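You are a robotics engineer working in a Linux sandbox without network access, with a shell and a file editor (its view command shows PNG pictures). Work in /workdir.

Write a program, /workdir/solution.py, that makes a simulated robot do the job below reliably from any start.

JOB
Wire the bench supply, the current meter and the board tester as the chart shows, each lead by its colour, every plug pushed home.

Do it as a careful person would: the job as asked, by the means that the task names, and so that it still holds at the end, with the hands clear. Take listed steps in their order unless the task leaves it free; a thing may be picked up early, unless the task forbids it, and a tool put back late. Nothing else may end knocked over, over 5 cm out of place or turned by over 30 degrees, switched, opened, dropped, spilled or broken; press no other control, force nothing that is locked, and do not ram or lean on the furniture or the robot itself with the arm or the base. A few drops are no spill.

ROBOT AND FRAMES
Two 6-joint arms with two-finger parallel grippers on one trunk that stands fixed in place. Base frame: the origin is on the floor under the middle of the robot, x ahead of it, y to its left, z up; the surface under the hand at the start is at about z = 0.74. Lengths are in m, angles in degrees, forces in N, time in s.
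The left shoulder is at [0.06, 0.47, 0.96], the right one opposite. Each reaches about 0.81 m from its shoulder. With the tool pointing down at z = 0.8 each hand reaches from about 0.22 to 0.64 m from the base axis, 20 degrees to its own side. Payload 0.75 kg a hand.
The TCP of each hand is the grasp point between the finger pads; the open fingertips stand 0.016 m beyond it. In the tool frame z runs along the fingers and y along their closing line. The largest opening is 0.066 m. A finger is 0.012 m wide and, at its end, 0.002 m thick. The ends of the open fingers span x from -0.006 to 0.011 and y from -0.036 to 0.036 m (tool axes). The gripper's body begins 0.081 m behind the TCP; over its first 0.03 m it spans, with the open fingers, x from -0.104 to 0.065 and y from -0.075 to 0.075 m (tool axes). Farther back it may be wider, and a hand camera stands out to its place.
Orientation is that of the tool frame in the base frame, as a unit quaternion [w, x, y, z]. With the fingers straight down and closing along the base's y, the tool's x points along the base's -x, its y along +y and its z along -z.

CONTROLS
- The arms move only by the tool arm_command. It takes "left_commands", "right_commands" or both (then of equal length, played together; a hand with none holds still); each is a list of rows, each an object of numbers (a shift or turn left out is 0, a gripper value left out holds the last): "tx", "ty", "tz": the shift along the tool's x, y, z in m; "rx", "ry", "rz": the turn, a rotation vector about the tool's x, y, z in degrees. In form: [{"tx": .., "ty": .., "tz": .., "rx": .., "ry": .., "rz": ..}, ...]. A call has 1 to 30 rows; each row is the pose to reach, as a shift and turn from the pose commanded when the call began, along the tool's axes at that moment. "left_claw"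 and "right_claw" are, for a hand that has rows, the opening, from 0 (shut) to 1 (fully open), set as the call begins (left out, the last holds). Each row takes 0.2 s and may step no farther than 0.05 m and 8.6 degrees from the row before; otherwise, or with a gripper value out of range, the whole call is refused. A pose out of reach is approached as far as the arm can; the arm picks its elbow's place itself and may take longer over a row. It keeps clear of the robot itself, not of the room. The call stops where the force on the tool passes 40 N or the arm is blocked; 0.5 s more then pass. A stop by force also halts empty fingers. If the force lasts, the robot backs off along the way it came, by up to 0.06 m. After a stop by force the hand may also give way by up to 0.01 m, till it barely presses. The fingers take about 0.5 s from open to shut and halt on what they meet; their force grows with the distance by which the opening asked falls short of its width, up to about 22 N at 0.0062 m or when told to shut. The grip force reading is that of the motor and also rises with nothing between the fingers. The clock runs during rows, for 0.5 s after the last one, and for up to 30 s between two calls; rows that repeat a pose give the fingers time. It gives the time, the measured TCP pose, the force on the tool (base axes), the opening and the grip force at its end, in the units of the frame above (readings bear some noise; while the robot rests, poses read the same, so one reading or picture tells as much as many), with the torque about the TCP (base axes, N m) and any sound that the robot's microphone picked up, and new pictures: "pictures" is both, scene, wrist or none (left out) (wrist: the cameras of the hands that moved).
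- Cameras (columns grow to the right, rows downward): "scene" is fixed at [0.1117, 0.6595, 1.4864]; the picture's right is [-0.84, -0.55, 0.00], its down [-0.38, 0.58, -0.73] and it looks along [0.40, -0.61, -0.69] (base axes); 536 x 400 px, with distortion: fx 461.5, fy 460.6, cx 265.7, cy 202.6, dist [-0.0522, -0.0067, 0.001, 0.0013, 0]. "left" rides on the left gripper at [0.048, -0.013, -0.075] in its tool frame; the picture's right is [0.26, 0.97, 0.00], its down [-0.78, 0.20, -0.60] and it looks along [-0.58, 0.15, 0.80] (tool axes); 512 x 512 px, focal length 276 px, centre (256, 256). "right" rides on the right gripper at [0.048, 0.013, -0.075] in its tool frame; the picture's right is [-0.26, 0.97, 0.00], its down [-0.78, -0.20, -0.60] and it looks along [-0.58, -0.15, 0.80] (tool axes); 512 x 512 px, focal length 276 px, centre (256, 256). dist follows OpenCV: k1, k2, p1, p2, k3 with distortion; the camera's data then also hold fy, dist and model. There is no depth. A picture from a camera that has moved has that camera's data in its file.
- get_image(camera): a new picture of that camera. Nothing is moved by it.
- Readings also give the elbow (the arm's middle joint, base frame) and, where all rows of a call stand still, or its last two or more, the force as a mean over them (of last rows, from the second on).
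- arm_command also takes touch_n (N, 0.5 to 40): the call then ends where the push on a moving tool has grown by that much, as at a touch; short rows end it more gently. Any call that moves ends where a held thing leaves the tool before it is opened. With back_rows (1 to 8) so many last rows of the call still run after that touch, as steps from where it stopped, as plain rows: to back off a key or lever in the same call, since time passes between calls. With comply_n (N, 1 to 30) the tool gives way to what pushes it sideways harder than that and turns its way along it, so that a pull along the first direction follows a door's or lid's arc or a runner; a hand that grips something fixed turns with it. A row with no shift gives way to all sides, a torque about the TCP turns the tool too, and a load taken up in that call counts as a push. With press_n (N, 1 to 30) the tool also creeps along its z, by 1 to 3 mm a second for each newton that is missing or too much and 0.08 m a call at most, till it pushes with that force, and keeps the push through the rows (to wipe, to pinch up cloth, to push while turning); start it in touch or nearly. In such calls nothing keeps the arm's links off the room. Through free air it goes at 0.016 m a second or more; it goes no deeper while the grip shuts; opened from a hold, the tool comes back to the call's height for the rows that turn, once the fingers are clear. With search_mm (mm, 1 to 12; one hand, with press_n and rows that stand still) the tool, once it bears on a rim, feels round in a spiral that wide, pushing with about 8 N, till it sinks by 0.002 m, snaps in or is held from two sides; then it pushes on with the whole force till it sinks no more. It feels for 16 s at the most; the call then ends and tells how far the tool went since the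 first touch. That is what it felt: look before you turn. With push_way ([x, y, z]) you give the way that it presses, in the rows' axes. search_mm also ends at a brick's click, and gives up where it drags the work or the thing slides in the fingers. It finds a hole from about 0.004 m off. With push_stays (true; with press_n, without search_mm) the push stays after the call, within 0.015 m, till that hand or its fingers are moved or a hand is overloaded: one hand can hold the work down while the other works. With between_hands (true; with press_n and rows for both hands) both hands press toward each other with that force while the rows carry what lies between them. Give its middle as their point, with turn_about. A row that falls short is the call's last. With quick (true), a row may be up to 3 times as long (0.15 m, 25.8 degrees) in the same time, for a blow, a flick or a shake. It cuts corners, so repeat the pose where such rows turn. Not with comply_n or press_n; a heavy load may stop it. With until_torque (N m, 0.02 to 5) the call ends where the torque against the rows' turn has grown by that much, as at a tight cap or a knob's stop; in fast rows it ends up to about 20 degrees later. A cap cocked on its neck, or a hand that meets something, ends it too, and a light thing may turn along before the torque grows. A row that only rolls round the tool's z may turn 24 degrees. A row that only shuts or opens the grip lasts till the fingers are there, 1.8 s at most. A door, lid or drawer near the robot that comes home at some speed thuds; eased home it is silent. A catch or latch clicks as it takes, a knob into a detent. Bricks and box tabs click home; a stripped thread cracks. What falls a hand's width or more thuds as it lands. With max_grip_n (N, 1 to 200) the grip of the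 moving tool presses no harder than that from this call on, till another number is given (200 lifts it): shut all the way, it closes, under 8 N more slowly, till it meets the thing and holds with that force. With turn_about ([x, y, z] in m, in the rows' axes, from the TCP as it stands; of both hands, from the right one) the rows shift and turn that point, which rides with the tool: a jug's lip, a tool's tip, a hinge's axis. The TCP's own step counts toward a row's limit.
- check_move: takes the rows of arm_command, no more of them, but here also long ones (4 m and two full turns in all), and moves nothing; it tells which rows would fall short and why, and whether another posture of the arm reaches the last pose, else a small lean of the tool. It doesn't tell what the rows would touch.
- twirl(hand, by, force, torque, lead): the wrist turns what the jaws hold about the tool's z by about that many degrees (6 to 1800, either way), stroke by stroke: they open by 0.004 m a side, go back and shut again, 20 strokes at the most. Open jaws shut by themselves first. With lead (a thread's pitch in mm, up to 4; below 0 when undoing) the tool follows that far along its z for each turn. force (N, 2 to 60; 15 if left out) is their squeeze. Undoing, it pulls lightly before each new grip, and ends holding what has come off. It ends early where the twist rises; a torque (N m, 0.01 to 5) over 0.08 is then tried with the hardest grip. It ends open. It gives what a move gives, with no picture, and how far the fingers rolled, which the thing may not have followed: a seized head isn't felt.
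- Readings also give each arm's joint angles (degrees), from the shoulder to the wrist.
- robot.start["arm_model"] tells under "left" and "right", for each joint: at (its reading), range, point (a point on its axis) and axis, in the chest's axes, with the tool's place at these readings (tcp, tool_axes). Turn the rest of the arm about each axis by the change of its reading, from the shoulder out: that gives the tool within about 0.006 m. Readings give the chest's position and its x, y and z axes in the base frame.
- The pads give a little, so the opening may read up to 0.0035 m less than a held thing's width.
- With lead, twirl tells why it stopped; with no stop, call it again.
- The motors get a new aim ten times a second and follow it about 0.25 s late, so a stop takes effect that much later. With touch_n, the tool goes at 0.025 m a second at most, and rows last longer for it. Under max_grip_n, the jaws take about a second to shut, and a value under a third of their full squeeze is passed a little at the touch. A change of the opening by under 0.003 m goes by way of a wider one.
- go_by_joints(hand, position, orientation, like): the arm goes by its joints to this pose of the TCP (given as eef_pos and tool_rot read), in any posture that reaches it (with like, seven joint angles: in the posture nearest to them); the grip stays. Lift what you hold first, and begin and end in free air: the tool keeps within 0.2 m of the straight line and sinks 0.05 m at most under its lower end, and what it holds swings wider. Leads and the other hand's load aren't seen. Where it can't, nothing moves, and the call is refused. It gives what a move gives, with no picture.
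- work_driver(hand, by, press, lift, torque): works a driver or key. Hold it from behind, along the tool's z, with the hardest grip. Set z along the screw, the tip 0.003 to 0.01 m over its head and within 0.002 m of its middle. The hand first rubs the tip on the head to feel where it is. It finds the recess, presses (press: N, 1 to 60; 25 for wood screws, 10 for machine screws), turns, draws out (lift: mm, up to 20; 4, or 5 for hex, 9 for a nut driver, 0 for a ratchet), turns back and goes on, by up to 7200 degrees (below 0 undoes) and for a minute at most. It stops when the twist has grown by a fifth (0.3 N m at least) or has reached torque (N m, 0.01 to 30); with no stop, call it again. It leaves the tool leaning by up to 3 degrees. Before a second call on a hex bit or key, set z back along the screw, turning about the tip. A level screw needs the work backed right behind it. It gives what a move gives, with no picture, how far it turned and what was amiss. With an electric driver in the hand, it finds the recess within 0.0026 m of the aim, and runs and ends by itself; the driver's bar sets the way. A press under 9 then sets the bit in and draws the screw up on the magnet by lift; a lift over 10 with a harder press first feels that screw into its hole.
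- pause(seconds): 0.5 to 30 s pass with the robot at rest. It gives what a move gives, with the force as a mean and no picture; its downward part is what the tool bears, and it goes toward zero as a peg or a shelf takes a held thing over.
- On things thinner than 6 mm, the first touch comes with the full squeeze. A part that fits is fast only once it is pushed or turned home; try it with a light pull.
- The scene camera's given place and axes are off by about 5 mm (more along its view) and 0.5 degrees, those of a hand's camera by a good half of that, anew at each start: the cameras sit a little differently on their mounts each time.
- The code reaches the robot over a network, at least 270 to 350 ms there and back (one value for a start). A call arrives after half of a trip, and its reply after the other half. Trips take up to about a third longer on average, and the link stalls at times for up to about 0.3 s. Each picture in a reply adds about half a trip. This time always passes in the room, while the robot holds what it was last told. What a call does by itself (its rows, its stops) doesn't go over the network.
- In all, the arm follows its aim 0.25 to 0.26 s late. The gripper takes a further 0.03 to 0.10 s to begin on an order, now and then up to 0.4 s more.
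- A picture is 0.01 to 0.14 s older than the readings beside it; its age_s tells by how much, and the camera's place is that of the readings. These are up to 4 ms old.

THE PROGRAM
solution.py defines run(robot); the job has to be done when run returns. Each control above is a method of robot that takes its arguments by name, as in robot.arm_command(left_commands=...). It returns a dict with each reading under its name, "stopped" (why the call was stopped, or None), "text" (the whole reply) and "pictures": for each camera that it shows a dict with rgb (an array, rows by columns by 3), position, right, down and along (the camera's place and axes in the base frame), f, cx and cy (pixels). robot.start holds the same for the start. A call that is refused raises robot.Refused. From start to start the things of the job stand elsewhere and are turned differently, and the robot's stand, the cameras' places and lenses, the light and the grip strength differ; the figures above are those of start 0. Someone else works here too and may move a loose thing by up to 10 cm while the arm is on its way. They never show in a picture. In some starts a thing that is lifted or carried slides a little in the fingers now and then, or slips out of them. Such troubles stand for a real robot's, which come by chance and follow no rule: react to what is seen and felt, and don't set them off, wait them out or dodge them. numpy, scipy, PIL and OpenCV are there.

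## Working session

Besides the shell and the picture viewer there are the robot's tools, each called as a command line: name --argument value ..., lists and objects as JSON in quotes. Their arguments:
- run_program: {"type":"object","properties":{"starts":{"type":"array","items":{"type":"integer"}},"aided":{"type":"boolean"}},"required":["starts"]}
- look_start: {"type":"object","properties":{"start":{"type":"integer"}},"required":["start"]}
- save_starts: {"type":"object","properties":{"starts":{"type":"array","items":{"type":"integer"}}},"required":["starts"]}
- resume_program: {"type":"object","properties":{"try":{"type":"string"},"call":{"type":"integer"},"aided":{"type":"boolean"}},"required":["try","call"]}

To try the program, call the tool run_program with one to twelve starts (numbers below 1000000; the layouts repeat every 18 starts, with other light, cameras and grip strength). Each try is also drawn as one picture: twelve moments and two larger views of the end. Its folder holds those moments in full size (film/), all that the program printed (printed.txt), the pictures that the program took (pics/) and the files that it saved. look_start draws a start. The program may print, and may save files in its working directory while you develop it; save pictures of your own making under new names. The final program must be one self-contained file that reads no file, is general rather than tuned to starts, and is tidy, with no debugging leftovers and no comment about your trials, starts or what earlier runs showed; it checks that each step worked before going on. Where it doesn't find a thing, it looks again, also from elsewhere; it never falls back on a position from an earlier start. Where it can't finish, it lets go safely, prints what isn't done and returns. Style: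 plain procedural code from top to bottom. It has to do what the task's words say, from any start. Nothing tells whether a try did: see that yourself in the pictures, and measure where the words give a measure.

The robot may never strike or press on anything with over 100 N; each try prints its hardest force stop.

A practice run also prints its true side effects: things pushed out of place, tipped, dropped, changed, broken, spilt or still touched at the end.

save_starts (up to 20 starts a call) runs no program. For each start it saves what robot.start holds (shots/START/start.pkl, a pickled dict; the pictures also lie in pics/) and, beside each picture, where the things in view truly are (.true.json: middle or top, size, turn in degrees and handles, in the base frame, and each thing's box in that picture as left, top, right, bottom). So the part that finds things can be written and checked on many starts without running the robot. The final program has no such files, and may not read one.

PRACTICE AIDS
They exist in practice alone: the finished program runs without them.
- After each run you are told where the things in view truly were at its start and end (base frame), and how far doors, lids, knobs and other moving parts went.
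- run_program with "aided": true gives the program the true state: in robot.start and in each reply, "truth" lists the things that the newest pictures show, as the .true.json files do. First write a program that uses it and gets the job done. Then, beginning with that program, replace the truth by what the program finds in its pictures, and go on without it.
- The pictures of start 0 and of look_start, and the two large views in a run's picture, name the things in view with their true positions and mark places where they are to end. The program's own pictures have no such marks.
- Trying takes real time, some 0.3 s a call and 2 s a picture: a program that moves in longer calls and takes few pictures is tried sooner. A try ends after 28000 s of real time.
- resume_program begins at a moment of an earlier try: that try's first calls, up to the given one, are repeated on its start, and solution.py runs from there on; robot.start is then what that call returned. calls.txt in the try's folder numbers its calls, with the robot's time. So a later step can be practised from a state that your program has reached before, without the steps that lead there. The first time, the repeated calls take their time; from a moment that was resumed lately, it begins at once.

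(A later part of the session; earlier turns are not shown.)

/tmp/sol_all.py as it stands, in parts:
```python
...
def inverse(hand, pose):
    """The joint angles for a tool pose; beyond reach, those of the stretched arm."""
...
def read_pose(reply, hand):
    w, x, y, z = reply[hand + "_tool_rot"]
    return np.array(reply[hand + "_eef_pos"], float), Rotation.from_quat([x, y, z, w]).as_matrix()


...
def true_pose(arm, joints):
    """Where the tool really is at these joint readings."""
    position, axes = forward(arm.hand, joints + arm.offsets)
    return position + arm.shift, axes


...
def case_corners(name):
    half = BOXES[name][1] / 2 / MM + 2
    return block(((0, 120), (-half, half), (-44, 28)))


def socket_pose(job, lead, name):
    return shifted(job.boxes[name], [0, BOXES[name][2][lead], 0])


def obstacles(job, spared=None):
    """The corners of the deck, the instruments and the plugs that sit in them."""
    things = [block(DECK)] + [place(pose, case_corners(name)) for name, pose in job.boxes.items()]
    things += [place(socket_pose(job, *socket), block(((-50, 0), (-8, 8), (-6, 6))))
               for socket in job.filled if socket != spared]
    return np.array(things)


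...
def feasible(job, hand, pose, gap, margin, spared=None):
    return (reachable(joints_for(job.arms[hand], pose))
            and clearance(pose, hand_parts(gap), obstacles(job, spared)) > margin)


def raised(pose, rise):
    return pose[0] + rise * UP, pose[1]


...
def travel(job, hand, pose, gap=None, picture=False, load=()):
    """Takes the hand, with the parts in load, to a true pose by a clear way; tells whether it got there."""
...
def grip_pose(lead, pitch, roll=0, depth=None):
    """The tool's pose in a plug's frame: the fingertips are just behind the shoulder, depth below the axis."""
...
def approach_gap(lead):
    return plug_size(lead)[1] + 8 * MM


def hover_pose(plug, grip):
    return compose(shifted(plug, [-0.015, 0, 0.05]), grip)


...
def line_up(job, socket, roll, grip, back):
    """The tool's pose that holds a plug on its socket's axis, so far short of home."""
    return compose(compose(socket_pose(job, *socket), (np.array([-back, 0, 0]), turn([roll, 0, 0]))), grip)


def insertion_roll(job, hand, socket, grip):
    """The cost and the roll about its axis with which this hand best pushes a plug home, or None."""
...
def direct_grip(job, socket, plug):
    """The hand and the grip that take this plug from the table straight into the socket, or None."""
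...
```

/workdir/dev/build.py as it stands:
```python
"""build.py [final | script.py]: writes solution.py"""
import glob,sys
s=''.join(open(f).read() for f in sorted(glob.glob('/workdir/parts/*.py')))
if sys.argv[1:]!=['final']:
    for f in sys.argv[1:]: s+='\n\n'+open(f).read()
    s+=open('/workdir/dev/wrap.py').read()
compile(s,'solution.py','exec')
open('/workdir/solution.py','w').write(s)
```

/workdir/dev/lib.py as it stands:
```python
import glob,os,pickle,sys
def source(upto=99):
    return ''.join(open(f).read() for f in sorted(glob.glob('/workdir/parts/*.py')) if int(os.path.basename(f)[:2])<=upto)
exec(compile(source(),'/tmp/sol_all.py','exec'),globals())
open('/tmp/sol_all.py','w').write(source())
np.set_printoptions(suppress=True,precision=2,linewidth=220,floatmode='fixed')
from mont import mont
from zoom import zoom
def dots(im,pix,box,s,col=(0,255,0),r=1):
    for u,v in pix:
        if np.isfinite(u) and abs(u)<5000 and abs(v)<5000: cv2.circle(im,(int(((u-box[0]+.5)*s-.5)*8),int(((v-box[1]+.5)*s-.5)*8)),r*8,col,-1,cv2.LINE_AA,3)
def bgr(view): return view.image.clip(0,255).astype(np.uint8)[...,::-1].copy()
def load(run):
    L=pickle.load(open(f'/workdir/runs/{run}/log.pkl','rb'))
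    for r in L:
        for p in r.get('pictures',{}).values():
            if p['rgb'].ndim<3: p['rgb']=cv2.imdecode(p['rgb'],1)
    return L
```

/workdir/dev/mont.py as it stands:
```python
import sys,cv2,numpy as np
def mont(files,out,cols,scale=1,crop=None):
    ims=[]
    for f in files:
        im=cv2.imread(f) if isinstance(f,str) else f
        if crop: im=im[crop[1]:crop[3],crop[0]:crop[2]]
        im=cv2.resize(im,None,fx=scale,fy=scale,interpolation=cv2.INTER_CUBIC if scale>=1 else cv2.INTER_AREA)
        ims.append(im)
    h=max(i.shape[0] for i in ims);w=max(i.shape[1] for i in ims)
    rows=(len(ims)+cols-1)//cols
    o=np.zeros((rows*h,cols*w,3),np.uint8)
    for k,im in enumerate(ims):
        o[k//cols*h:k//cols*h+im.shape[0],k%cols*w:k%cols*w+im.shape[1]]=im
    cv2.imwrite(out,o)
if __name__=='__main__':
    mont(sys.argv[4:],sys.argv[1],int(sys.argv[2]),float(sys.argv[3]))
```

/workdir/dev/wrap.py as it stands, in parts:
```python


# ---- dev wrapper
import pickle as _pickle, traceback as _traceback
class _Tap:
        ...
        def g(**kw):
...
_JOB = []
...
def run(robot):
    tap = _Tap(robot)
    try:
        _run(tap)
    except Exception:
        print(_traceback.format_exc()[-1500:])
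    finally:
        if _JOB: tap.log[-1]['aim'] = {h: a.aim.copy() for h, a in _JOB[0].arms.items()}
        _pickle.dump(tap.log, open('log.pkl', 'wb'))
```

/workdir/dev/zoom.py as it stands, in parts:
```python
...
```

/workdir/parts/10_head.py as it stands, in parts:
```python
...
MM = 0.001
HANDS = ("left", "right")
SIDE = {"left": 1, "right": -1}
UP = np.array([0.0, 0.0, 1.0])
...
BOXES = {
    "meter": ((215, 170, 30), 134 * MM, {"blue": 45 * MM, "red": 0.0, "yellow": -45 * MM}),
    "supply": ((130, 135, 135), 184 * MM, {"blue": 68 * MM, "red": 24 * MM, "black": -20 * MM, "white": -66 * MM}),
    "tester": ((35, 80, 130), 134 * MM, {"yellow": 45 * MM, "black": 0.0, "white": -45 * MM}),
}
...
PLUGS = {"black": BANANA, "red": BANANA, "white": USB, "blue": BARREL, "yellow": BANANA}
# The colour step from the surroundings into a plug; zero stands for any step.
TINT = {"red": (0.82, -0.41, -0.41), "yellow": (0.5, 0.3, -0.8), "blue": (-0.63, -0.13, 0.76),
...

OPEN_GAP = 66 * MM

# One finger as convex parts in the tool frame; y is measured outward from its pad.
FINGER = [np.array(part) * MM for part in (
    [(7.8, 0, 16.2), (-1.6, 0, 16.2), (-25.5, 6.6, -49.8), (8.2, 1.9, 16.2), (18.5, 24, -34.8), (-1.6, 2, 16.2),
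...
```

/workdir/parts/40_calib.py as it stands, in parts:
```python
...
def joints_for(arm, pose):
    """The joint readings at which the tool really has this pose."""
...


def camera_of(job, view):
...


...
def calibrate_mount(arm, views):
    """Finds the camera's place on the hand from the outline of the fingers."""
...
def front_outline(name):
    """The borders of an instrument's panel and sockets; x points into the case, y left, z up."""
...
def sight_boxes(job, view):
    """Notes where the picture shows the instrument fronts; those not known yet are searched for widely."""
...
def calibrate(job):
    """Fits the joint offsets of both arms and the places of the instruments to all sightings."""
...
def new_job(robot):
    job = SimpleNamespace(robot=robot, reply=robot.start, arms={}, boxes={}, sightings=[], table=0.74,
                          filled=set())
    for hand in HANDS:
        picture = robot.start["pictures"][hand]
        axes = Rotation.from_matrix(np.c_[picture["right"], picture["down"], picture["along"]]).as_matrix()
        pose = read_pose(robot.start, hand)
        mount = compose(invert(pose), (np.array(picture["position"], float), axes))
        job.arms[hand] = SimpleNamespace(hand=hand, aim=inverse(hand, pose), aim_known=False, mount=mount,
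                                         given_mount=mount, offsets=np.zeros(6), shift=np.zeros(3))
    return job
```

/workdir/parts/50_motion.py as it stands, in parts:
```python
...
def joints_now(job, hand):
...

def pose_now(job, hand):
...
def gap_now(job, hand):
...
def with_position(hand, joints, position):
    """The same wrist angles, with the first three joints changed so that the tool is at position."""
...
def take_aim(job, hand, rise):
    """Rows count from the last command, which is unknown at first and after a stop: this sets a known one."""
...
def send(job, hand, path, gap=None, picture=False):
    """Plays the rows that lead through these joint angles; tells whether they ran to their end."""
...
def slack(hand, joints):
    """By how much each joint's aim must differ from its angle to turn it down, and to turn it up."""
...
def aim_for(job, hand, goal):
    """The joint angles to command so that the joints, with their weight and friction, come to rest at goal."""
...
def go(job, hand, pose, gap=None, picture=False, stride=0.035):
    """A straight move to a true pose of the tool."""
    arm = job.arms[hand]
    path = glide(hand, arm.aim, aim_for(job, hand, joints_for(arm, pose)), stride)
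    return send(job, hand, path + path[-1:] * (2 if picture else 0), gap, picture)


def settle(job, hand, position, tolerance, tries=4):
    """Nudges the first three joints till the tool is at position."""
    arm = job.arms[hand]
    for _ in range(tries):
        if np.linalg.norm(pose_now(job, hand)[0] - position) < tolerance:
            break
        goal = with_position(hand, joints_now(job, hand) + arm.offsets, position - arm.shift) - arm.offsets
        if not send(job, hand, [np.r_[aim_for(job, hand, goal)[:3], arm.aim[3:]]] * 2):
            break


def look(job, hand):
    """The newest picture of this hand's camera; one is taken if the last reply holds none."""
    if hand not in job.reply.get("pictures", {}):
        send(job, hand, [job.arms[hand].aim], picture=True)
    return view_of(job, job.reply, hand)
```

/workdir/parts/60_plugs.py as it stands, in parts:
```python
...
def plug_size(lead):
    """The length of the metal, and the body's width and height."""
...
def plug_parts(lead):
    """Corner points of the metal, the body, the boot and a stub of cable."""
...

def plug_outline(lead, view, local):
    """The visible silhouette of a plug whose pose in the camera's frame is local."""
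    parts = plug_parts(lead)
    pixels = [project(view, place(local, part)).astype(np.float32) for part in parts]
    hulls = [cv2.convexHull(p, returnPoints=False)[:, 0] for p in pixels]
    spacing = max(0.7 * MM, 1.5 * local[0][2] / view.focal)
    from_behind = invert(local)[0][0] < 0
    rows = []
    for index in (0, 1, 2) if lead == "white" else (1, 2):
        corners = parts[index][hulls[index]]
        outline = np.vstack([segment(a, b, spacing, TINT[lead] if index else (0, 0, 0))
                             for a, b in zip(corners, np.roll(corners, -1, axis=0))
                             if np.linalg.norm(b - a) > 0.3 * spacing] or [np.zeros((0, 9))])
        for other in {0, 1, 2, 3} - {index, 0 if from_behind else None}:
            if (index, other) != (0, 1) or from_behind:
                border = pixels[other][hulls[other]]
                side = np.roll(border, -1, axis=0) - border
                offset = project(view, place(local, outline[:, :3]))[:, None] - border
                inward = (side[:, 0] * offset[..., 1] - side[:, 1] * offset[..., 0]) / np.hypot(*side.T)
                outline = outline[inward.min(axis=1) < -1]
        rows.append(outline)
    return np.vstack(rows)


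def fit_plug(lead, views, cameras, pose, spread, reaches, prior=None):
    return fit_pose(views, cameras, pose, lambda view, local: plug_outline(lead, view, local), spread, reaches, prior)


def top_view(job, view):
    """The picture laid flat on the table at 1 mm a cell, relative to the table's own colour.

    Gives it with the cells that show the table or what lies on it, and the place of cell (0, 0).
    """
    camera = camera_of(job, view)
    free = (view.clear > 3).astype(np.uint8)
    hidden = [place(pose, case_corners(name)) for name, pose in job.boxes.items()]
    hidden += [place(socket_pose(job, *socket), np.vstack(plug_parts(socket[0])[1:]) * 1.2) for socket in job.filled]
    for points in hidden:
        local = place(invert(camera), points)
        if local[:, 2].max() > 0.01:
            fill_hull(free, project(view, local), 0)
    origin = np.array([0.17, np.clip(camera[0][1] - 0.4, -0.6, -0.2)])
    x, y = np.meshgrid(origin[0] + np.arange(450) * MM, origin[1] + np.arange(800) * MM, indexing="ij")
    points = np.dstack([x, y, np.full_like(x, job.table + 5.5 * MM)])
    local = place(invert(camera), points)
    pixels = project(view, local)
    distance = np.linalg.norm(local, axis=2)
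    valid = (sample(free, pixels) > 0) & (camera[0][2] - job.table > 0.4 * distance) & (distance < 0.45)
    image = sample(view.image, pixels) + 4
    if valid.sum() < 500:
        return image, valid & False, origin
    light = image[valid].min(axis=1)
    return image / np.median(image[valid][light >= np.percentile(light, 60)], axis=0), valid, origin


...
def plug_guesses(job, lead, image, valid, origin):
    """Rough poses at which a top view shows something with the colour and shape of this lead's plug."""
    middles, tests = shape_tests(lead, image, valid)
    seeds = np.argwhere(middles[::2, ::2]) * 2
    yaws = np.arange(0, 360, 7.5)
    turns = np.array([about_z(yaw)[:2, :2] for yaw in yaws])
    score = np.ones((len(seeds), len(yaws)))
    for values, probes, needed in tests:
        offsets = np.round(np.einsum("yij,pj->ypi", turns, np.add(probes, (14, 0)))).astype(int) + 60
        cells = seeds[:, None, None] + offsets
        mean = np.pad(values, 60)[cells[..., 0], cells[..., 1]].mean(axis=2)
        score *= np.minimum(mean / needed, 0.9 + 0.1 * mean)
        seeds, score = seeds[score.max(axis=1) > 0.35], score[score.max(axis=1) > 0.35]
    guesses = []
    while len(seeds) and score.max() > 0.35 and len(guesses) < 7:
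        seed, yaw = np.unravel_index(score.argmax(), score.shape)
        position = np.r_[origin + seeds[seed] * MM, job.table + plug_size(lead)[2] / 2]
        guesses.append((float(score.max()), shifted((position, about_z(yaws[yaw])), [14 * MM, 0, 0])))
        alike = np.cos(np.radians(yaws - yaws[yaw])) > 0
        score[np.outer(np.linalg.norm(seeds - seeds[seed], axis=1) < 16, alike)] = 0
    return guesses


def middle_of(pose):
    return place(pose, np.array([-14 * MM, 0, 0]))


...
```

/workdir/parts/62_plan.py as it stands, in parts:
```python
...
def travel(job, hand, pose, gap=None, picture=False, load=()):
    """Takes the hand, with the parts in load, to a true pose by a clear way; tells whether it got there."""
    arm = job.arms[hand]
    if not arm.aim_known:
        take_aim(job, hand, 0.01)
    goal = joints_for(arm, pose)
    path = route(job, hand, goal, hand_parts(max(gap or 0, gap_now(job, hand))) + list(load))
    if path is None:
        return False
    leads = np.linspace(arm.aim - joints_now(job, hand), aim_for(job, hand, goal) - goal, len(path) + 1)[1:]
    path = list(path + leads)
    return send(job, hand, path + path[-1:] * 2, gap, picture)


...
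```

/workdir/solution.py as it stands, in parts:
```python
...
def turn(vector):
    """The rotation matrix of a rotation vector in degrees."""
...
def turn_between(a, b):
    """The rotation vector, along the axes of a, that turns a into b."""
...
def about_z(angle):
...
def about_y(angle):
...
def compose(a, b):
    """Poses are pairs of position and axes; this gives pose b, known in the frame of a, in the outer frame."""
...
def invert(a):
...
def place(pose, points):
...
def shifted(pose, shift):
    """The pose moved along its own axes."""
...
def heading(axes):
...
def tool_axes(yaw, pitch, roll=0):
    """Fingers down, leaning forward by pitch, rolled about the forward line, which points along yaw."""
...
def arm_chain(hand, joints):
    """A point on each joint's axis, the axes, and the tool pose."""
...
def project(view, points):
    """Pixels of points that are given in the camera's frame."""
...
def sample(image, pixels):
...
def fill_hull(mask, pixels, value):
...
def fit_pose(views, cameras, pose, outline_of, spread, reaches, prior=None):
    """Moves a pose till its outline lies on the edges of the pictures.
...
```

```bash
cd /workdir; python3 - <<'E'
s=open('parts/60_plugs.py').read()
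s=s.replace('''def plug_outline(lead, view, local):
    """The visible silhouette of a plug whose pose in the camera's frame is local."""''','''def plug_outline(lead, view, local, metal):
    """The visible silhouette of a plug whose pose in the camera's frame is local, with its metal or without."""''')
s=s.replace('for index in (0, 1, 2) if lead == "white" else (1, 2):','for index in (0, 1, 2) if metal else (1, 2):')
a=s.index('def fit_plug');b=s.index('def top_view')
s=s[:a]+'''def fit_plug(lead, view, camera, prior, spread, starts, metal=False, pivot=MIDDLE):
    """The best fit of a plug's outline from several starts: shifts along it in mm and tilts about the pivot."""
    def outline_of(_, local):
        return plug_outline(lead, view, shifted(local, -pivot), metal) - np.r_[pivot, np.zeros(6)]

    prior = shifted(prior, pivot)
    scale = view.focal / np.linalg.norm(prior[0] - camera[0]) * MM
    fits = [fit_pose([view], [camera], compose(prior, ([along * MM, 0, 0], about_y(tilt))), outline_of, spread,
                     (2 + 2 * scale, 2 + scale, 3, 2, 2), prior) for along, tilt in starts]
    most = max(fit.count for fit in fits)
    best = max(fits, key=lambda fit: fit.share * min(fit.count, 0.8 * most))
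    best.pose = shifted(best.pose, -pivot)
    return best


'''+s[b:]
a=s.index('def middle_of')
s=s[:a]+'''def apart(a, b):
    """The distance between the middles of two plugs."""
    return np.linalg.norm(place(a, MIDDLE) - place(b, MIDDLE))


def find_plugs(job, view, lead, flat=None):
    """The plugs of this lead that the picture shows lying on the table, the surest first."""
    camera = camera_of(job, view)
    fits, found = [], []
    for score, pose in plug_guesses(job, lead, *(flat or top_view(job, view))):
        if score > 0.55:
            fit = fit_plug(lead, view, camera, pose, (4, 4, 1, 1, 2, 8), ((0, 0), (-4, 0), (4, 0)), lead == "white")
            if fit.count > 25 and fit.share * score > 0.55:
                fits.append(SimpleNamespace(pose=fit.pose, sureness=fit.share * score))
    for plug in sorted(fits, key=lambda plug: -plug.sureness):
        if all(apart(plug.pose, other.pose) > 0.02 for other in found):
            found.append(plug)
    return found
'''
s=s.replace('''    valid = (sample(free, pixels) > 0) & (camera[0][2] - job.table > 0.4 * distance) & (distance < 0.45)
''','''    valid = (sample(free, pixels) > 0) & (camera[0][2] - job.table > 0.4 * distance) & (distance < 0.45)
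''')
s=s.replace('''    hidden = [place(pose, case_corners(name)) for name, pose in job.boxes.items()]
    hidden += [place(socket_pose(job, *socket), np.vstack(plug_parts(socket[0])[1:]) * 1.2) for socket in job.filled]
    for points in hidden:
        local = place(invert(camera), points)
        if local[:, 2].max() > 0.01:
            fill_hull(free, project(view, local), 0)
''','''    for corners in obstacles(job)[1:]:
        local = place(invert(camera), corners)
        if local[:, 2].max() > 0.01:
            fill_hull(free, project(view, local), 0)
''')
s=s.replace("guesses.append((float(score.max()), shifted((position, about_z(yaws[yaw])), [14 * MM, 0, 0])))","guesses.append((float(score.max()), shifted((position, about_z(yaws[yaw])), -MIDDLE)))")
open('parts/60_plugs.py','w').write(s)
s=open('parts/10_head.py').read()
s=s.replace('''# The colour step from''','''MIDDLE = np.array([-14 * MM, 0, 0])
PINCH = np.array([-11 * MM, 0, 0])
# The colour step from''')
s=s.replace('''OPEN_GAP = 66 * MM
''','''OPEN_GAP = 66 * MM
# How hard the waist, shoulder and elbow pull toward their aim, in N m a radian.
STIFFNESS = np.array([43.0, 265.0, 227.0])
''')
open('parts/10_head.py','w').write(s)
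s=open('parts/40_calib.py').read()
s=s.replace("filled=set())","filled=set(), lying={lead: [] for lead in PLUGS}, busy=None)")
open('parts/40_calib.py','w').write(s)
E
cat > parts/70_search.py <<'E'


# ---------------------------------------------------------------- getting to know the bench

def park(job, hand):
    return travel(job, hand, (np.array([0.28, 0.38 * SIDE[hand], job.table + 0.24]), tool_axes(0, 0)))


def use(job, hand):
    """Only one arm works over the bench at a time; the other one waits at its side."""
    if job.busy not in (hand, None):
        park(job, job.busy)
    job.busy = hand


def look_from(job, hand, pose, gap):
    """A picture from this pose, or None where the hand cannot go there."""
    if not feasible(job, hand, pose, gap, 0.008):
        return None
    use(job, hand)
    return look(job, hand) if travel(job, hand, pose, gap, picture=True) else None


def learn_arm(job, hand):
    """Looks at the instruments from many sides to calibrate this arm; tells whether all is in place."""
    side, own = SIDE[hand], "meter" if hand == "left" else "tester"
    views = []
    for x, y, yaw in ((0.36, 0.16, 10), (0.38, 0.02, -5), (0.33, 0.28, 0), (0.3, 0.1, -15), (0.3, 0.2, 25)):
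        if len(views) < 2 or not {own, "supply"} <= set(job.boxes):
            pose = np.array([x, y * side, job.table + 0.19]), tool_axes(yaw * side, 35)
            views += filter(None, [look_from(job, hand, pose, OPEN_GAP)])
            if len(views) > 1 and calibrate_mount(job.arms[hand], views):
                job.sightings = [sighting for sighting in job.sightings if sighting.hand != hand]
                for view in views:
                    sight_boxes(job, view)
                    calibrate(job)
    for name, aside, back, rise, yaw, pitch in (
            ("supply", 0.04, 0.12, 0.06, 30, 15), ("supply", 0.05, 0.07, 0.025, 0, 30), ("supply", 0, 0.08, 0.03, -45, 30),
            (own, 0, 0.1, 0.08, -75, 10), (own, 0, 0.06, 0.02, 0, 30), (own, 0, 0.07, 0.06, 0, 0),
            (own, 0, 0.09, 0.05, 55, 20)):
        if name in job.boxes:
            box = job.boxes[name]
            forward_line = box[1] @ about_z(yaw * side)[:, 0]
            position = place(box, np.array([0, aside * side, rise])) - back * forward_line
            position -= max(0, box[1][:, 0] @ (position - box[0]) + 0.075 * (yaw != 0)) * box[1][:, 0]
            for step in range(6):
                pose = position + step * np.array([-0.01, 0.01 * side, 0]), box[1] @ tool_axes(yaw * side, pitch)
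                view = look_from(job, hand, pose, OPEN_GAP)
                if view:
                    sight_boxes(job, view)
                    calibrate(job)
                    break
    return sum(sighting.hand == hand for sighting in job.sightings) >= 4


def survey(job, leads, near=0.0):
    """Looks over the table, first round y = near, till the loose plugs of these leads are found."""
    seen = {lead: [] for lead in leads}
    for spots in SURVEY_SPOTS:
        for x, y, height, yaw in sorted(spots, key=lambda spot: abs(spot[1] - near)):
            missing = [lead for lead in leads
                       if sum(plug.sureness > 0.7 for plug in seen[lead]) < len(open_sockets(job, lead))]
            pose = np.array([x, y, job.table + height]), tool_axes(yaw, 0)
            view = missing and look_from(job, "left" if y > 0 else "right", pose, OPEN_GAP)
            if view:
                flat = top_view(job, view)
                for lead in missing:
                    plugs = sorted(seen[lead] + find_plugs(job, view, lead, flat), key=lambda plug: -plug.sureness)
                    seen[lead] = [plug for rank, plug in enumerate(plugs) if in_work_area(job, plug.pose)
                                  and all(apart(plug.pose, other.pose) > 0.02 for other in plugs[:rank])]
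    for lead in leads:
        job.lying[lead] = [plug.pose for plug in seen[lead][:len(open_sockets(job, lead))]]


def in_work_area(job, plug):
    """On the table between the robot and the instruments, or beside them."""
    middle = place(plug, MIDDLE)
    return 0.18 < middle[0] < max(box[0][0] for box in job.boxes.values()) + 0.08 and abs(middle[1]) < 0.52


def sockets_of(lead):
    """The two sockets that the chart joins with this lead, from left to right."""
    return [(lead, name) for name in BOXES if lead in BOXES[name][2]]


def open_sockets(job, lead):
    return [socket for socket in sockets_of(lead) if socket not in job.filled]
E
python3 - <<'E'
s=open('/workdir/parts/10_head.py').read()
s+='''
# Places over the table to look from (x, y, height, heading); each round is tried only while a plug is missing.
SURVEY_SPOTS = [[(0.25, 0.26, 0.19, 0), (0.25, 0.05, 0.19, 0), (0.25, -0.05, 0.19, 0), (0.25, -0.26, 0.19, 0)],
                [(0.39, y, 0.15, 0) for y in (0.36, 0.2, 0.06, -0.06, -0.2, -0.34)],
                [(0.27, y, 0.16, -90 * np.sign(y)) for y in (0.42, 0.26, 0.1, -0.1, -0.26, -0.42)]]
'''
open('/workdir/parts/10_head.py','w').write(s)
E
cat > parts/80_work.py <<'E'


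# ---------------------------------------------------------------- picking up

def level(job, lead, plug):
    """The plug's pose without the small tilts that a fit leaves, lying on the table."""
    axes = about_z(heading(plug[1]))
    return shifted((np.r_[place(plug, MIDDLE)[:2], job.table + plug_size(lead)[2] / 2], axes), -MIDDLE)


def look_again(job, hand, lead, plug, grip):
    """Hovers over the place where a plug was seen and gives its pose now, or None where it is gone."""
    view = look_from(job, hand, hover_pose(plug, grip), approach_gap(lead))
    found = [fit.pose for fit in find_plugs(job, view, lead) if apart(fit.pose, plug) < 0.12] if view else []
    return level(job, lead, min(found, key=lambda pose: apart(pose, plug))) if found else None


def holding(job, hand, lead):
    return -4 * MM < gap_now(job, hand) - plug_size(lead)[1] < 1.5 * MM


def set_gap(job, hand, gap):
    if not job.arms[hand].aim_known:
        take_aim(job, hand, 0.0)
    return send(job, hand, [job.arms[hand].aim] * 4, gap)


def back_away(job, hand, lead, shift):
    """Opens the fingers a little and draws them away from the plug."""
    set_gap(job, hand, approach_gap(lead) + 3 * MM)
    position, axes = pose_now(job, hand)
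    go(job, hand, (position + shift, axes), stride=0.02)


def pick_up(job, hand, lead, plug, pitch, roll):
    """Grips a plug that the hand hovers over; gives the plug's pose in the tool's frame, or None."""
    grip = grip_pose(lead, pitch, roll)
    above = raised(compose(plug, grip), 0.016)
    if not (go(job, hand, above, stride=0.015) and settle(job, hand, above[0], 0.8 * MM)):
        return None
    view = look(job, hand)
    fit = fit_plug(lead, view, camera_of(job, view), plug, (3, 2, 1, 1, 2, 4), ((0, 0),), lead == "white")
    print("  low", fit.count, round(fit.share, 2), (plug[1].T @ (fit.pose[0] - plug[0]) / MM).round(1))
    if fit.share < 0.4:
        return None
    plug = level(job, lead, fit.pose)
    if not go(job, hand, raised(compose(plug, grip), -2 * MM), stride=0.006) or not set_gap(job, hand, 0.0):
        return None
    offset = compose(invert(plug), pose_now(job, hand))[0] - grip[0]
    print("  grip", (offset / MM).round(1), round(gap_now(job, hand) / MM, 1))
    if not holding(job, hand, lead):
        return None
    return invert((grip_pose(lead, pitch)[0] + [offset[0], 0, grip[0][2] - grip_pose(lead, pitch)[0][2]],
                   tool_axes(0, pitch)))


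def carry(job, hand, lead, held, pose, rise):
    """Lifts the plug, takes it over the tool pose given and lowers it there; tells whether it is still held."""
    load = [place(held, part) for part in plug_parts(lead)]
    now = pose_now(job, hand)
    height = max(now[0][2], pose[0][2]) + rise
    return (go(job, hand, raised(now, height - now[0][2]), stride=0.02)
            and travel(job, hand, raised(pose, height - pose[0][2]), load=load)
            and go(job, hand, pose, stride=0.015) and holding(job, hand, lead))


def measure_held(job, hand, lead, held, tilts):
    """The plug's pose in the fingers as the hand camera shows it, or None where it cannot be made out."""
    view = look(job, hand)
    fit = fit_plug(lead, view, job.arms[hand].mount, held, (1.5, 0.5, 1, 2, 10, 1.5), [(0, tilt) for tilt in tilts],
                   lead == "white", PINCH)
    moved = compose(invert(shifted(held, PINCH)), shifted(fit.pose, PINCH))
    print("  held", fit.count, round(fit.share, 2), (moved[0] / MM).round(1), turn_between(np.eye(3), moved[1]).round(1))
    return fit.pose if fit.share > 0.45 and fit.count > 30 else None


# ---------------------------------------------------------------- pushing home

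def push_lead(hand, joints, force):
    """By how much the aim of each joint must lead it for the tool to push with this force."""
    points, axes, pose = arm_chain(hand, joints)
    return np.r_[np.degrees(np.cross(axes[:3], pose[0] - points[:3]) @ force / STIFFNESS), 0, 0, 0]


def push(job, hand, socket, roll, held, most):
    """Steps along the socket's axis, adding force as the plug lags, till it stops; gives how far short of home."""
    arm, grip, length = job.arms[hand], invert(held), plug_size(socket[0])[0]
    home = line_up(job, socket, roll, grip, 0)
    way = socket_pose(job, *socket)[1][:, 0]

    def short():
        return way @ (home[0] - pose_now(job, hand)[0])

    def on_axis(back):
        return joints_for(arm, (home[0] - back * way, home[1]))

    goal = on_axis(short() - 2 * MM)
    trim, force, stalls = aim_for(job, hand, goal) - goal, 0.0, 0
    for _ in range(45):
        before = short()
        goal = on_axis(before - 2 * MM)
        if not send(job, hand, [goal + trim + push_lead(hand, goal, force * way)] * 2):
            break
        gain, inside = before - short(), length - short()
        off = compose(invert(socket_pose(job, *socket)), compose(pose_now(job, hand), held))
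        job.trace.append(np.r_[short() / MM, force, place(off, np.array([length, 0, 0]))[1:] / MM])
        stalls = stalls + 1 if gain < 0.4 * MM else 0
        if short() < -2.5 * MM or (stalls > 1 and force >= (most if inside > 3 * MM else 4)):
            break
        trim += (0.7 if inside < 3 * MM else 0.4) * (on_axis(short()) - joints_now(job, hand))
        if inside > -1 * MM:
            force = float(np.clip(force + 1.3 * (1.6 - gain / MM), 0, most if inside > 3 * MM else 4))
    stopped_at = short()
    if arm.aim_known:
        now = joints_now(job, hand)
        send(job, hand, list(np.linspace(arm.aim, now + np.mean(slack(hand, now), axis=0), 6)[1:]))
    return stopped_at


def inspect(job, hand, socket):
    """How far short of home the socket's plug sits, seen from above, or None where no plug is seen in it."""
    lead, name = socket
    for yaw, pitch in ((-40, 15), (-40, 25), (0, 20), (40, 20), (-60, 30), (0, 35)):
        pose = compose(socket_pose(job, *socket), (MIDDLE, tool_axes(yaw * SIDE[hand], pitch)))
        view = look_from(job, hand, shifted(pose, [-0.008, 0, -0.062]), 0.04)
        if view:
            camera, outline = camera_of(job, view), front_outline(name)
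            front = fit_pose([view], [camera], job.boxes[name], lambda *_: outline, (0.7, 0.7, 0.4, 0.1, 0.1, 0.2),
                             (3, 2, 2))
            home = shifted(front.pose, [0, BOXES[name][2][lead], 0])
            fit = fit_plug(lead, view, camera, home, (8, 0.4, 0.3, 15 if lead != "white" else 2, 2, 2),
                           [(-back, 0) for back in (0, 3, 6, 9, 12)], pivot=np.zeros(3))
            seat = compose(invert(home), fit.pose)
            print("  seat", round(front.share, 2), fit.count, round(fit.share, 2), (seat[0] / MM).round(1),
                  turn_between(np.eye(3), seat[1]).round(1))
            return -seat[0][0] if fit.share > 0.35 else None
    return None


def push_again(job, hand, socket, back):
    """Takes a fresh, deep grip on a plug that sits so far short of home, and pushes it on."""
    lead = socket[0]
    options = [(insertion_roll(job, hand, socket, grip_pose(lead, pitch, depth=0.011)), pitch) for pitch in (30, 35, 40)]
    (_, roll), pitch = min(option for option in options if option[0])
    grip = grip_pose(lead, pitch, depth=0.011)
    pose = line_up(job, socket, roll, grip, back + 2 * MM)
    above = pose[0] + 0.035 * UP - 0.005 * socket_pose(job, *socket)[1][:, 0], pose[1]
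    if (travel(job, hand, above, approach_gap(lead)) and go(job, hand, pose, stride=0.012)
            and settle(job, hand, pose[0], 0.8 * MM) and set_gap(job, hand, 0.0) and holding(job, hand, lead)):
        seat = shifted(socket_pose(job, *socket), [-back, 0, 0])
        held = compose(invert(pose_now(job, hand)), compose(seat, (np.zeros(3), turn([roll, 0, 0]))))
        print("  again", round(push(job, hand, socket, roll, held, 20) / MM, 1))
    back_away(job, hand, lead, [-0.01, 0, 0.04])


def insert(job, hand, socket, held):
    """Carries the held plug to its socket and pushes it in; tells whether it went in."""
    lead, length = socket[0], plug_size(socket[0])[0]
    roll = insertion_roll(job, hand, socket, invert(held))[1]
    job.robot.tag = "carry"
    if not carry(job, hand, lead, held, line_up(job, socket, roll, invert(held), 0.09), 0.025):
        return False
    job.robot.tag = "A"
    held = measure_held(job, hand, lead, held, (0, -10, 10, -20, 20))
    if not held or not go(job, hand, line_up(job, socket, roll, invert(held), length + 0.012), stride=0.015, picture=True):
        return False
    job.robot.tag = "B"
    held = measure_held(job, hand, lead, held, (0,)) or held
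    sight_boxes(job, look(job, hand))
    calibrate(job)
    job.robot.tag = "push"
    short = push(job, hand, socket, roll, held, 16)
    print("  push", round(short / MM, 1))
    return short < length - 3 * MM


def plug_in(job, socket):
    lead = socket[0]
    for attempt in range(4):
        job.robot.tag = "survey"
        if len(job.lying[lead]) < len(open_sockets(job, lead)):
            survey(job, [lead], socket_pose(job, *socket)[0][1])
        if not job.lying[lead]:
            continue
        job.lying[lead].sort(key=lambda pose: pose[0][1])
        plug = level(job, lead, job.lying[lead].pop(-1 if socket == sockets_of(lead)[0] else 0))
        plan = direct_grip(job, socket, plug)
        print(socket, (plug[0] / MM).round(), round(heading(plug[1])), plan and plan[1:])
        if not plan:
            return
        _, hand, pitch, roll = plan
        job.robot.tag = "hover " + lead
        plug = look_again(job, hand, lead, plug, grip_pose(lead, pitch, roll))
        job.robot.tag = "pick " + lead
        held = plug and pick_up(job, hand, lead, plug, pitch, roll)
        entered = held and insert(job, hand, socket, held)
        job.robot.tag = "release"
        back_away(job, hand, lead, [-0.01, 0, 0.04])
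        if entered:
            job.filled.add(socket)
            for _ in range(2):
                job.robot.tag = "inspect " + lead
                back = inspect(job, hand, socket)
                if back is None or back < 0.7 * MM:
                    break
                job.robot.tag = "again"
                push_again(job, hand, socket, back)
            return


def run(robot):
    job = new_job(robot)
    job.trace = []
    for hand in HANDS:
        take_aim(job, hand, 0.0)
        park(job, hand)
    job.robot.tag = "calib"
    print([learn_arm(job, hand) for hand in HANDS], len(job.sightings), {n: (b[0] / MM).round(1).tolist() for n, b in job.boxes.items()})
    job.robot.tag = "survey"
    survey(job, list(PLUGS), -0.3)
    print({lead: len(job.lying[lead]) for lead in PLUGS})
    for lead in sorted(PLUGS, key=lambda lead: -max([0] + [pose[0][0] for pose in job.lying[lead]])):
        for socket in sorted(sockets_of(lead), key=lambda socket: socket[1] != "supply"):
            plug_in(job, socket)
    park(job, job.busy)
E
python3 - <<'E'
s=open('/workdir/parts/50_motion.py').read()
a=s.index('def settle');b=s.index('def look(')
s=s[:a]+'''def settle(job, hand, position, tolerance):
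    """Nudges the first three joints till the tool is at position; tells whether nothing stopped them."""
    arm = job.arms[hand]
    for _ in range(4):
        if np.linalg.norm(pose_now(job, hand)[0] - position) < tolerance:
            break
        goal = with_position(hand, joints_now(job, hand) + arm.offsets, position - arm.shift) - arm.offsets
        if not send(job, hand, [np.r_[aim_for(job, hand, goal)[:3], arm.aim[3:]]] * 2):
            return False
    return True


'''+s[b:]
s=s.replace("return send(job, hand, path + path[-1:] * (2 if picture else 0), gap, picture)","return send(job, hand, path + path[-1:] * 2, gap, picture)")
open('/workdir/parts/50_motion.py','w').write(s)
s=open('/workdir/dev/wrap.py').read()
s=s.replace("        _pickle.dump(tap.log, open('log.pkl', 'wb'))","        _pickle.dump(tap.log, open('log.pkl', 'wb'))\n        if _JOB: _JOB[0].robot = _JOB[0].reply = None; _pickle.dump(_JOB[0], open('job.pkl', 'wb'))")
open('/workdir/dev/wrap.py','w').write(s)
E
python3 dev/build.py; python3 -m pyflakes solution.py 2>&1 | head
```

```text
python3.13: No module named pyflakes
```

run_program --starts '[0]'

```text
start 0: the program ran to its end; ended at 1407 s after 604 calls; force stops 0; side effects: none; picture: runs/014_start0/film.png
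truly, at the start (base frame, m): yellow patch lead middle [0.312, 0.059, 0.742]; yellow patch plug middle [0.327, 0.293, 0.746], turned -4.0 degrees; yellow patch plug middle [0.297, -0.174, 0.746], turned -4.0 degrees; blue patch lead middle [0.269, 0.053, 0.743]; blue patch plug middle [0.289, 0.221, 0.746], turned -7.0 degrees; blue patch plug middle [0.25, -0.115, 0.746], turned -7.0 degrees; white patch lead middle [0.344, -0.078, 0.742]; white patch plug middle [0.344, 0.091, 0.744], turned 0.0 degrees; white patch plug middle [0.344, -0.246, 0.744], turned 0.0 degrees; red patch lead middle [0.398, 0.149, 0.743]; red patch plug middle [0.435, 0.317, 0.746], turned -12.0 degrees; red patch plug middle [0.361, -0.019, 0.746], turned -12.0 degrees; black patch lead middle [0.438, -0.079, 0.743]; black patch plug middle [0.456, 0.092, 0.746], turned -6.0 degrees; black patch plug middle [0.42, -0.25, 0.746], turned -6.0 degrees; black spacer middle [0.253, -0.353, 0.757], turned -90.0 degrees
truly, at the end (base frame, m): yellow patch lead middle [0.397, 0.043, 0.761]; yellow patch plug middle [0.479, 0.21, 0.784], turned -90.0 degrees; yellow patch plug middle [0.479, -0.13, 0.784], turned 90.0 degrees; blue patch lead middle [0.398, 0.203, 0.769]; blue patch plug middle [0.476, 0.3, 0.784], turned -90.0 degrees; white patch lead middle [0.366, -0.117, 0.744]; white patch plug middle [0.471, -0.218, 0.772], turned 85.0 degrees; red patch lead middle [0.4, 0.16, 0.764]; red patch plug middle [0.479, 0.255, 0.784], turned -90.0 degrees; black patch lead middle [0.398, -0.073, 0.754]; black patch plug middle [0.479, -0.175, 0.784], turned 90.0 degrees; reel spindle middle [0.275, -0.395, 0.776], turned -90.0 degrees; black spacer middle [0.299, -0.353, 0.757],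 turned -90.0 degrees; black spacer middle [0.253, -0.353, 0.757], turned -90.0 degrees; brass thumb nut middle [0.303, -0.439, 0.754], turned -90.0 degrees; brass thumb nut middle [0.253, -0.439, 0.754], turned -90.0 degrees
 [ 0.5  0.1 -0.8] [ 1.2 -0.4  0.3]
  held 68 0.97 [ 0.2  0.1 -0.1] [ 0.4 -1.7 -0.2]
  push 2.6
  seat 0.93 122 0.92 [-3.9 -0.4  0. ] [-13.    0.1  -0.8]
  again -0.3
  seat 0.92 120 0.73 [ 0.2 -0.4  0.1] [-13.9  -0.   -0.7]
('red', 'meter') [444. 325. 747.] 77 ('left', 25, -6)
  low 137 0.89 [-0.5 -0.2  0.3]
  grip [0.4 2.1 0.2] 10.9
  held 65 0.95 [1.5 0.2 0.4] [ 0.1 -0.2  0.3]
  held 66 0.94 [ 0.3  0.1 -0. ] [ 0.5 -1.6  0.1]
  push -1.9
  seat 0.93 119 0.61 [ 0.2 -0.3  0.1] [-12.    0.   -0.2]
('white', 'supply') [349. 103. 745.] 89 ('right', 30, 0)
('white', 'supply') [349. 104. 745.] 90 ('right', 30, 0)
('white', 'supply') [349. 104. 745.] 90 ('right', 30, 0)
('white', 'supply') [349. 103. 745.] 89 ('right', 30, 0)
('white', 'tester') [ 345. -263.  745.] -90 ('right', 30, 0)
  low 177 0.95 [-0.8  0.1 -0.1]
  grip [-0.7  0.5 -0.2] 15.1
  held 96 0.97 [0.4 0.2 0.5] [ 0.4 -0.7  0.3]
  held 95 0.92 [-0.2 -0.1  0.1] [-0.3  0.3 -0.4]
  push 7.4
('white', 'tester') [ 410. -188.  745.] -41 ('right', 30, 0)
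('white', 'tester') [ 526. -418.  745.] 7 ('right', 20, 0)
('white', 'tester') [ 412. -190.  745.] -39 ('right', 30, 0)
('yellow', 'meter') [334. 302. 747.] 84 ('left', 30, 0)
  low 135 0.93 [ 0.1  0.1 -0.2]
  grip [-0.8 -0.8 -0.1] 10.7
  held 57 0.94 [ 0.9  0.1 -0.3] [0.5 0.3 0.3]
  held 59 1.0 [ 0.3  0.1 -0.1] [ 0.4 -1.1  0.2]
  push -2.4
  seat 0.87 120 0.63 [ 0.2 -0.4  0.1] [-12.7  -0.2  -0.2]
('yellow', 'tester') [ 299. -187.  747.] -93 ('right', 30, 0)
  low 135 0.98 [-0.7  0.3 -0.2]
  grip [-1.4  0.7  0.1] 10.8
  held 58 1.0 [ 0.4 -0.   0.2] [ 0.3 -0.6 -0.3]
  held 57 1.0 [-0.1 -0.   0. ] [ 0.1 -0.1 -0.2]
  push 15.4
('yellow', 'tester') [ 479. -137.  747.] -24 ('right', 30, 0)
  low 135 0.89 [0.2 0.4 0.4]
  grip [-0.4  0.2  0.1] 11.6
  held 63 0.86 [0.5 0.2 0.2] [ 0.5 -0.1  0.2]
  held 63 0.83 [ 0.  -0.1  0. ] [ 0.5 -0.6 -0.1]
  push -1.5
  seat 0.82 117 0.77 [-0.1 -0.   0. ] [16.6  0.1 -0.3]
('blue', 'supply') [ 252. -131.  747.] -96 ('left', 30, 0)
  low 135 0.66 [ 0.1 -0.1 -2.4]
  grip [ 0.3  1.5 -0.9] 11.2
  held 66 0.96 [ 0.3  0.2 -0.9] [ 1.1 -1.   0.5]
  held 67 0.93 [ 0.2  0.1 -0.1] [ 0.4 -1.1 -0.1]
  push -2.4
  seat 0.88 120 0.73 [ 0.1 -0.5  0.1] [-14.6  -0.1  -0.2]
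('blue', 'meter') [296. 234. 747.] 81 ('left', 30, 0)
  low 135 0.65 [-0.1  0.1 -0.9]
  grip [ 0.1 -0.5 -0.3] 11.1
  held 63 0.97 [ 0.8  0.1 -0.6] [ 0.7  0.1 -0.1]
  held 62 0.88 [-0.6  0.   0.2] [-0.2  0.7  0.4]
  push -2.6
  seat 0.89 119 0.69 [-0.1 -0.3  0.1] [-9.3  0.2 -0.5]
```

View /workdir/runs/014_start0/film.png

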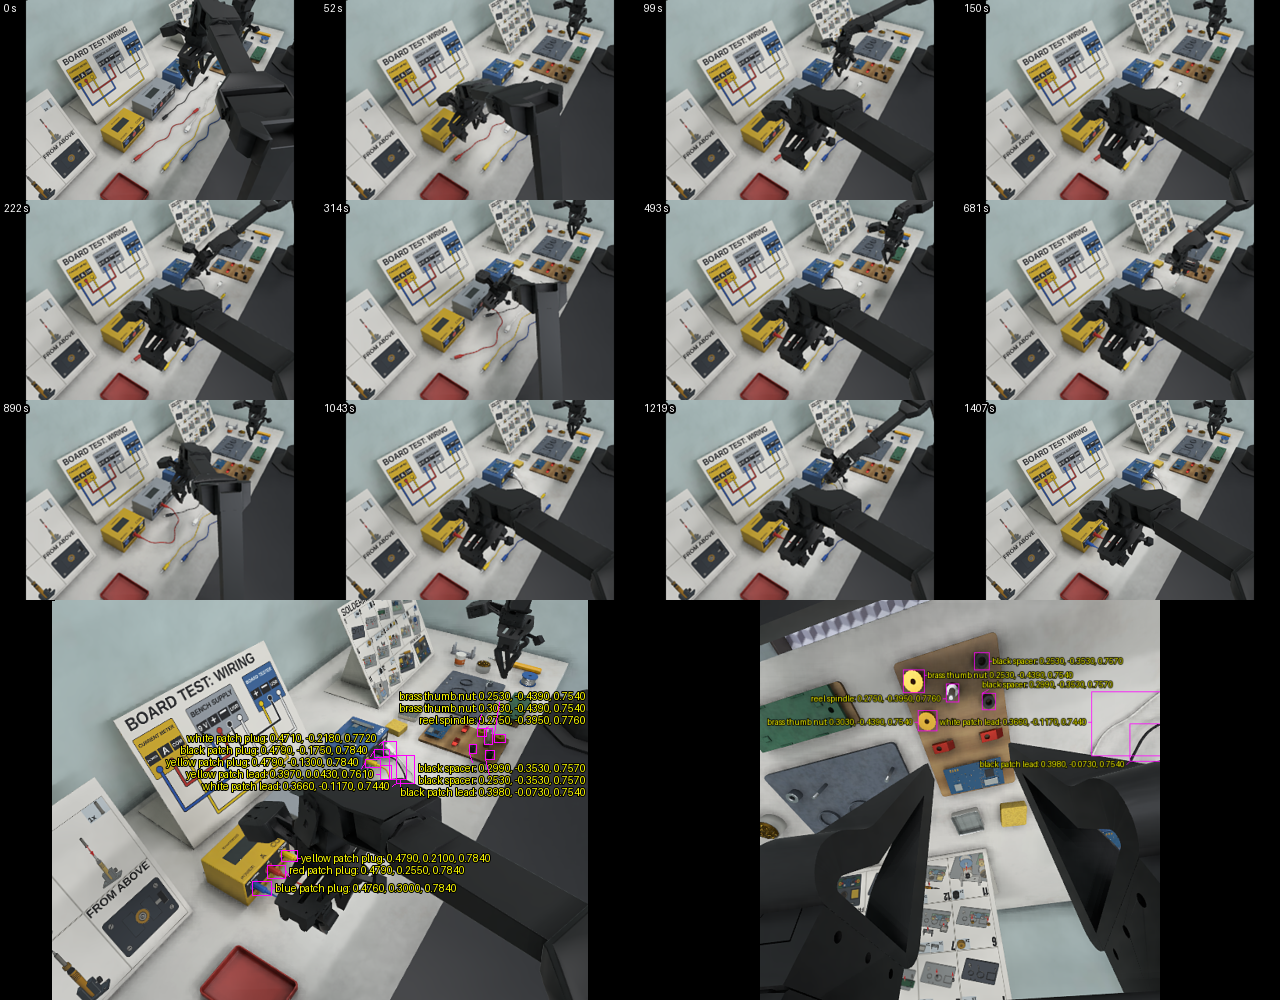

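```bash
cd /workdir; head -22 runs/014_start0/printed.txt; ls runs/014_start0 runs/014_start0/film; du -sh runs/014_start0; df -h /workdir | tail -1
```

```text
[True, True] 23 {'meter': [495.3, 252.0, 785.2], 'supply': [494.0, 37.2, 785.2], 'tester': [492.7, -177.9, 785.2]}
{'black': 2, 'red': 2, 'white': 2, 'blue': 2, 'yellow': 2}
('black', 'supply') [462. 101. 747.] 85 None
('black', 'tester') [ 421. -264.  747.] -96 ('right', 25, 6)
  low 136 1.0 [-0.1  0.4  0.2]
  grip [-1.6  0.3 -0.3] 11.2
  held 68 1.0 [0.  0.  0.5] [ 0.6 -0.6 -0.1]
  held 67 0.78 [-0.1  0.1  0.1] [0.3 0.1 0.2]
  push -0.6
  seat 0.93 115 0.78 [-0.2  0.  -0. ] [ 3.1 -0.3 -0.3]
('red', 'supply') [363. -31. 747.] -102 ('left', 30, 0)
  low 135 0.92 [-0.5 -0.5 -1.1]
  grip [ 0.8  0.5 -0.2] 11.3
  held 67 0.94 [ 0.5  0.1 -0.8] [ 1.2 -0.4  0.3]
  held 68 0.97 [ 0.2  0.1 -0.1] [ 0.4 -1.7 -0.2]
  push 2.6
  seat 0.93 122 0.92 [-3.9 -0.4  0. ] [-13.    0.1  -0.8]
  again -0.3
  seat 0.92 120 0.73 [ 0.2 -0.4  0.1] [-13.9  -0.   -0.7]
('red', 'meter') [444. 325. 747.] 77 ('left', 25, -6)
  low 137 0.89 [-0.5 -0.2  0.3]
  grip [0.4 2.1 0.2] 10.9
runs/014_start0:
calls.txt
film
film.png
job.pkl
log.pkl
pics
printed.txt
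solution.py

runs/014_start0/film:
00_0s.png
01_52s.png
02_99s.png
03_150s.png
04_222s.png
05_314s.png
06_493s.png
07_681s.png
08_890s.png
09_1043s.png
10_1219s.png
11_1407s.png
107M	runs/014_start0
/dev/vda        252G  2.9G   79G   4% /
```

```bash
cd /workdir; cat > dev/an.py <<'E'
import sys; sys.path.insert(0,'/workdir/dev')
from lib import *
def open_run(run):
    L=load(run);job=pickle.load(open(f'/workdir/runs/{run}/job.pkl','rb'));return L,job
def hand_of(r):
    k=r['call'][1]
    return k.get('hand') or ('left' if 'left_commands' in k else 'right')
def segments(L):
    out=[]
    for i,r in enumerate(L[1:],1):
        if not out or out[-1][0]!=r['tag']: out.append([r['tag'],i,i])
        out[-1][2]=i
    return out
def trace(L,job,a,b):
    for i in range(a,b+1):
        r=L[i];h=hand_of(r);arm=job.arms[h];q=inverse(h,read_pose(r,h));P=true_pose(arm,q)
        if i==a:
            sock=min(((l,n) for n in BOXES for l in BOXES[n][2]),key=lambda s:np.linalg.norm(socket_pose(job,*s)[0]-P[0]));print(sock,h,q.round());S=socket_pose(job,*sock);R0=P[1]
        print(i,S[1].T@(P[0]-S[0])/MM,'rot',R0@turn_between(R0,P[1]),'lead',r['aim'][h]-q,'F',np.array(r[h+'_ft_force']).round(),'gap %.1f'%(r[h+'_finger_gap']*1000),r['stopped'] or '')
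if __name__=='__main__':
    L,job=open_run(sys.argv[1])
    if len(sys.argv)==2:
        print(' '.join(f'{t}:{a}-{b}' for t,a,b in segments(L)))
        T={}
        for t,a,b in segments(L):
            k=T.setdefault(t.split(' ')[0],[0,0,0]);k[0]+=b-a+1;k[1]+=round(L[b]['time_s']-L[a-1]['time_s']);k[2]+=sum(len(L[i].get('pictures',{})) for i in range(a,b+1))
        print(T)
    else:
        np.set_printoptions(precision=1)
        for a,b in zip(sys.argv[2::2],sys.argv[3::2]): trace(L,job,int(a),int(b))
E
python3 dev/an.py 014_start0
```

```text
:1-4 calib:5-25 survey:26-41 hover black:42-43 pick black:44-51 carry:52-54 A:55-56 push:57-86 release:87-88 inspect black:89-89 hover red:90-91 pick red:92-99 carry:100-103 A:104-105 push:106-146 release:147-149 inspect red:150-150 again:151-171 inspect red:172-172 hover red:173-173 pick red:174-178 carry:179-181 A:182-183 push:184-210 release:211-212 inspect red:213-213 hover white:214-215 release:216-217 survey:218-228 hover white:229-230 release:231-232 survey:233-243 hover white:244-245 release:246-247 survey:248-258 hover white:259-260 release:261-262 survey:263-266 hover white:267-268 pick white:269-273 carry:274-276 A:277-278 push:279-324 release:325-326 survey:327-347 hover white:348-349 release:350-351 survey:352-372 hover white:373-374 release:375-376 survey:377-397 hover white:398-399 release:400-401 hover yellow:402-403 pick yellow:404-408 carry:409-411 A:412-413 push:414-445 release:446-447 inspect yellow:448-448 hover yellow:449-451 pick yellow:452-459 carry:460-462 A:463-464 push:465-472 release:473-474 survey:475-475 hover yellow:476-476 pick yellow:477-484 carry:485-487 A:488-489 push:490-518 release:519-520 inspect yellow:521-521 hover blue:522-523 pick blue:524-531 carry:532-535 A:536-537 push:538-561 release:562-564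 inspect blue:565-565 hover blue:566-567 pick blue:568-573 carry:574-576 A:577-578 push:579-600 release:601-602 inspect blue:603-604
{'': [4, 9, 0], 'calib': [21, 94, 18], 'survey': [117, 444, 81], 'hover': [31, 158, 16], 'pick': [61, 104, 9], 'carry': [29, 87, 0], 'A': [18, 36, 18], 'push': [259, 331, 0], 'release': [34, 68, 0], 'inspect': [9, 43, 8], 'again': [21, 32, 0]}
```

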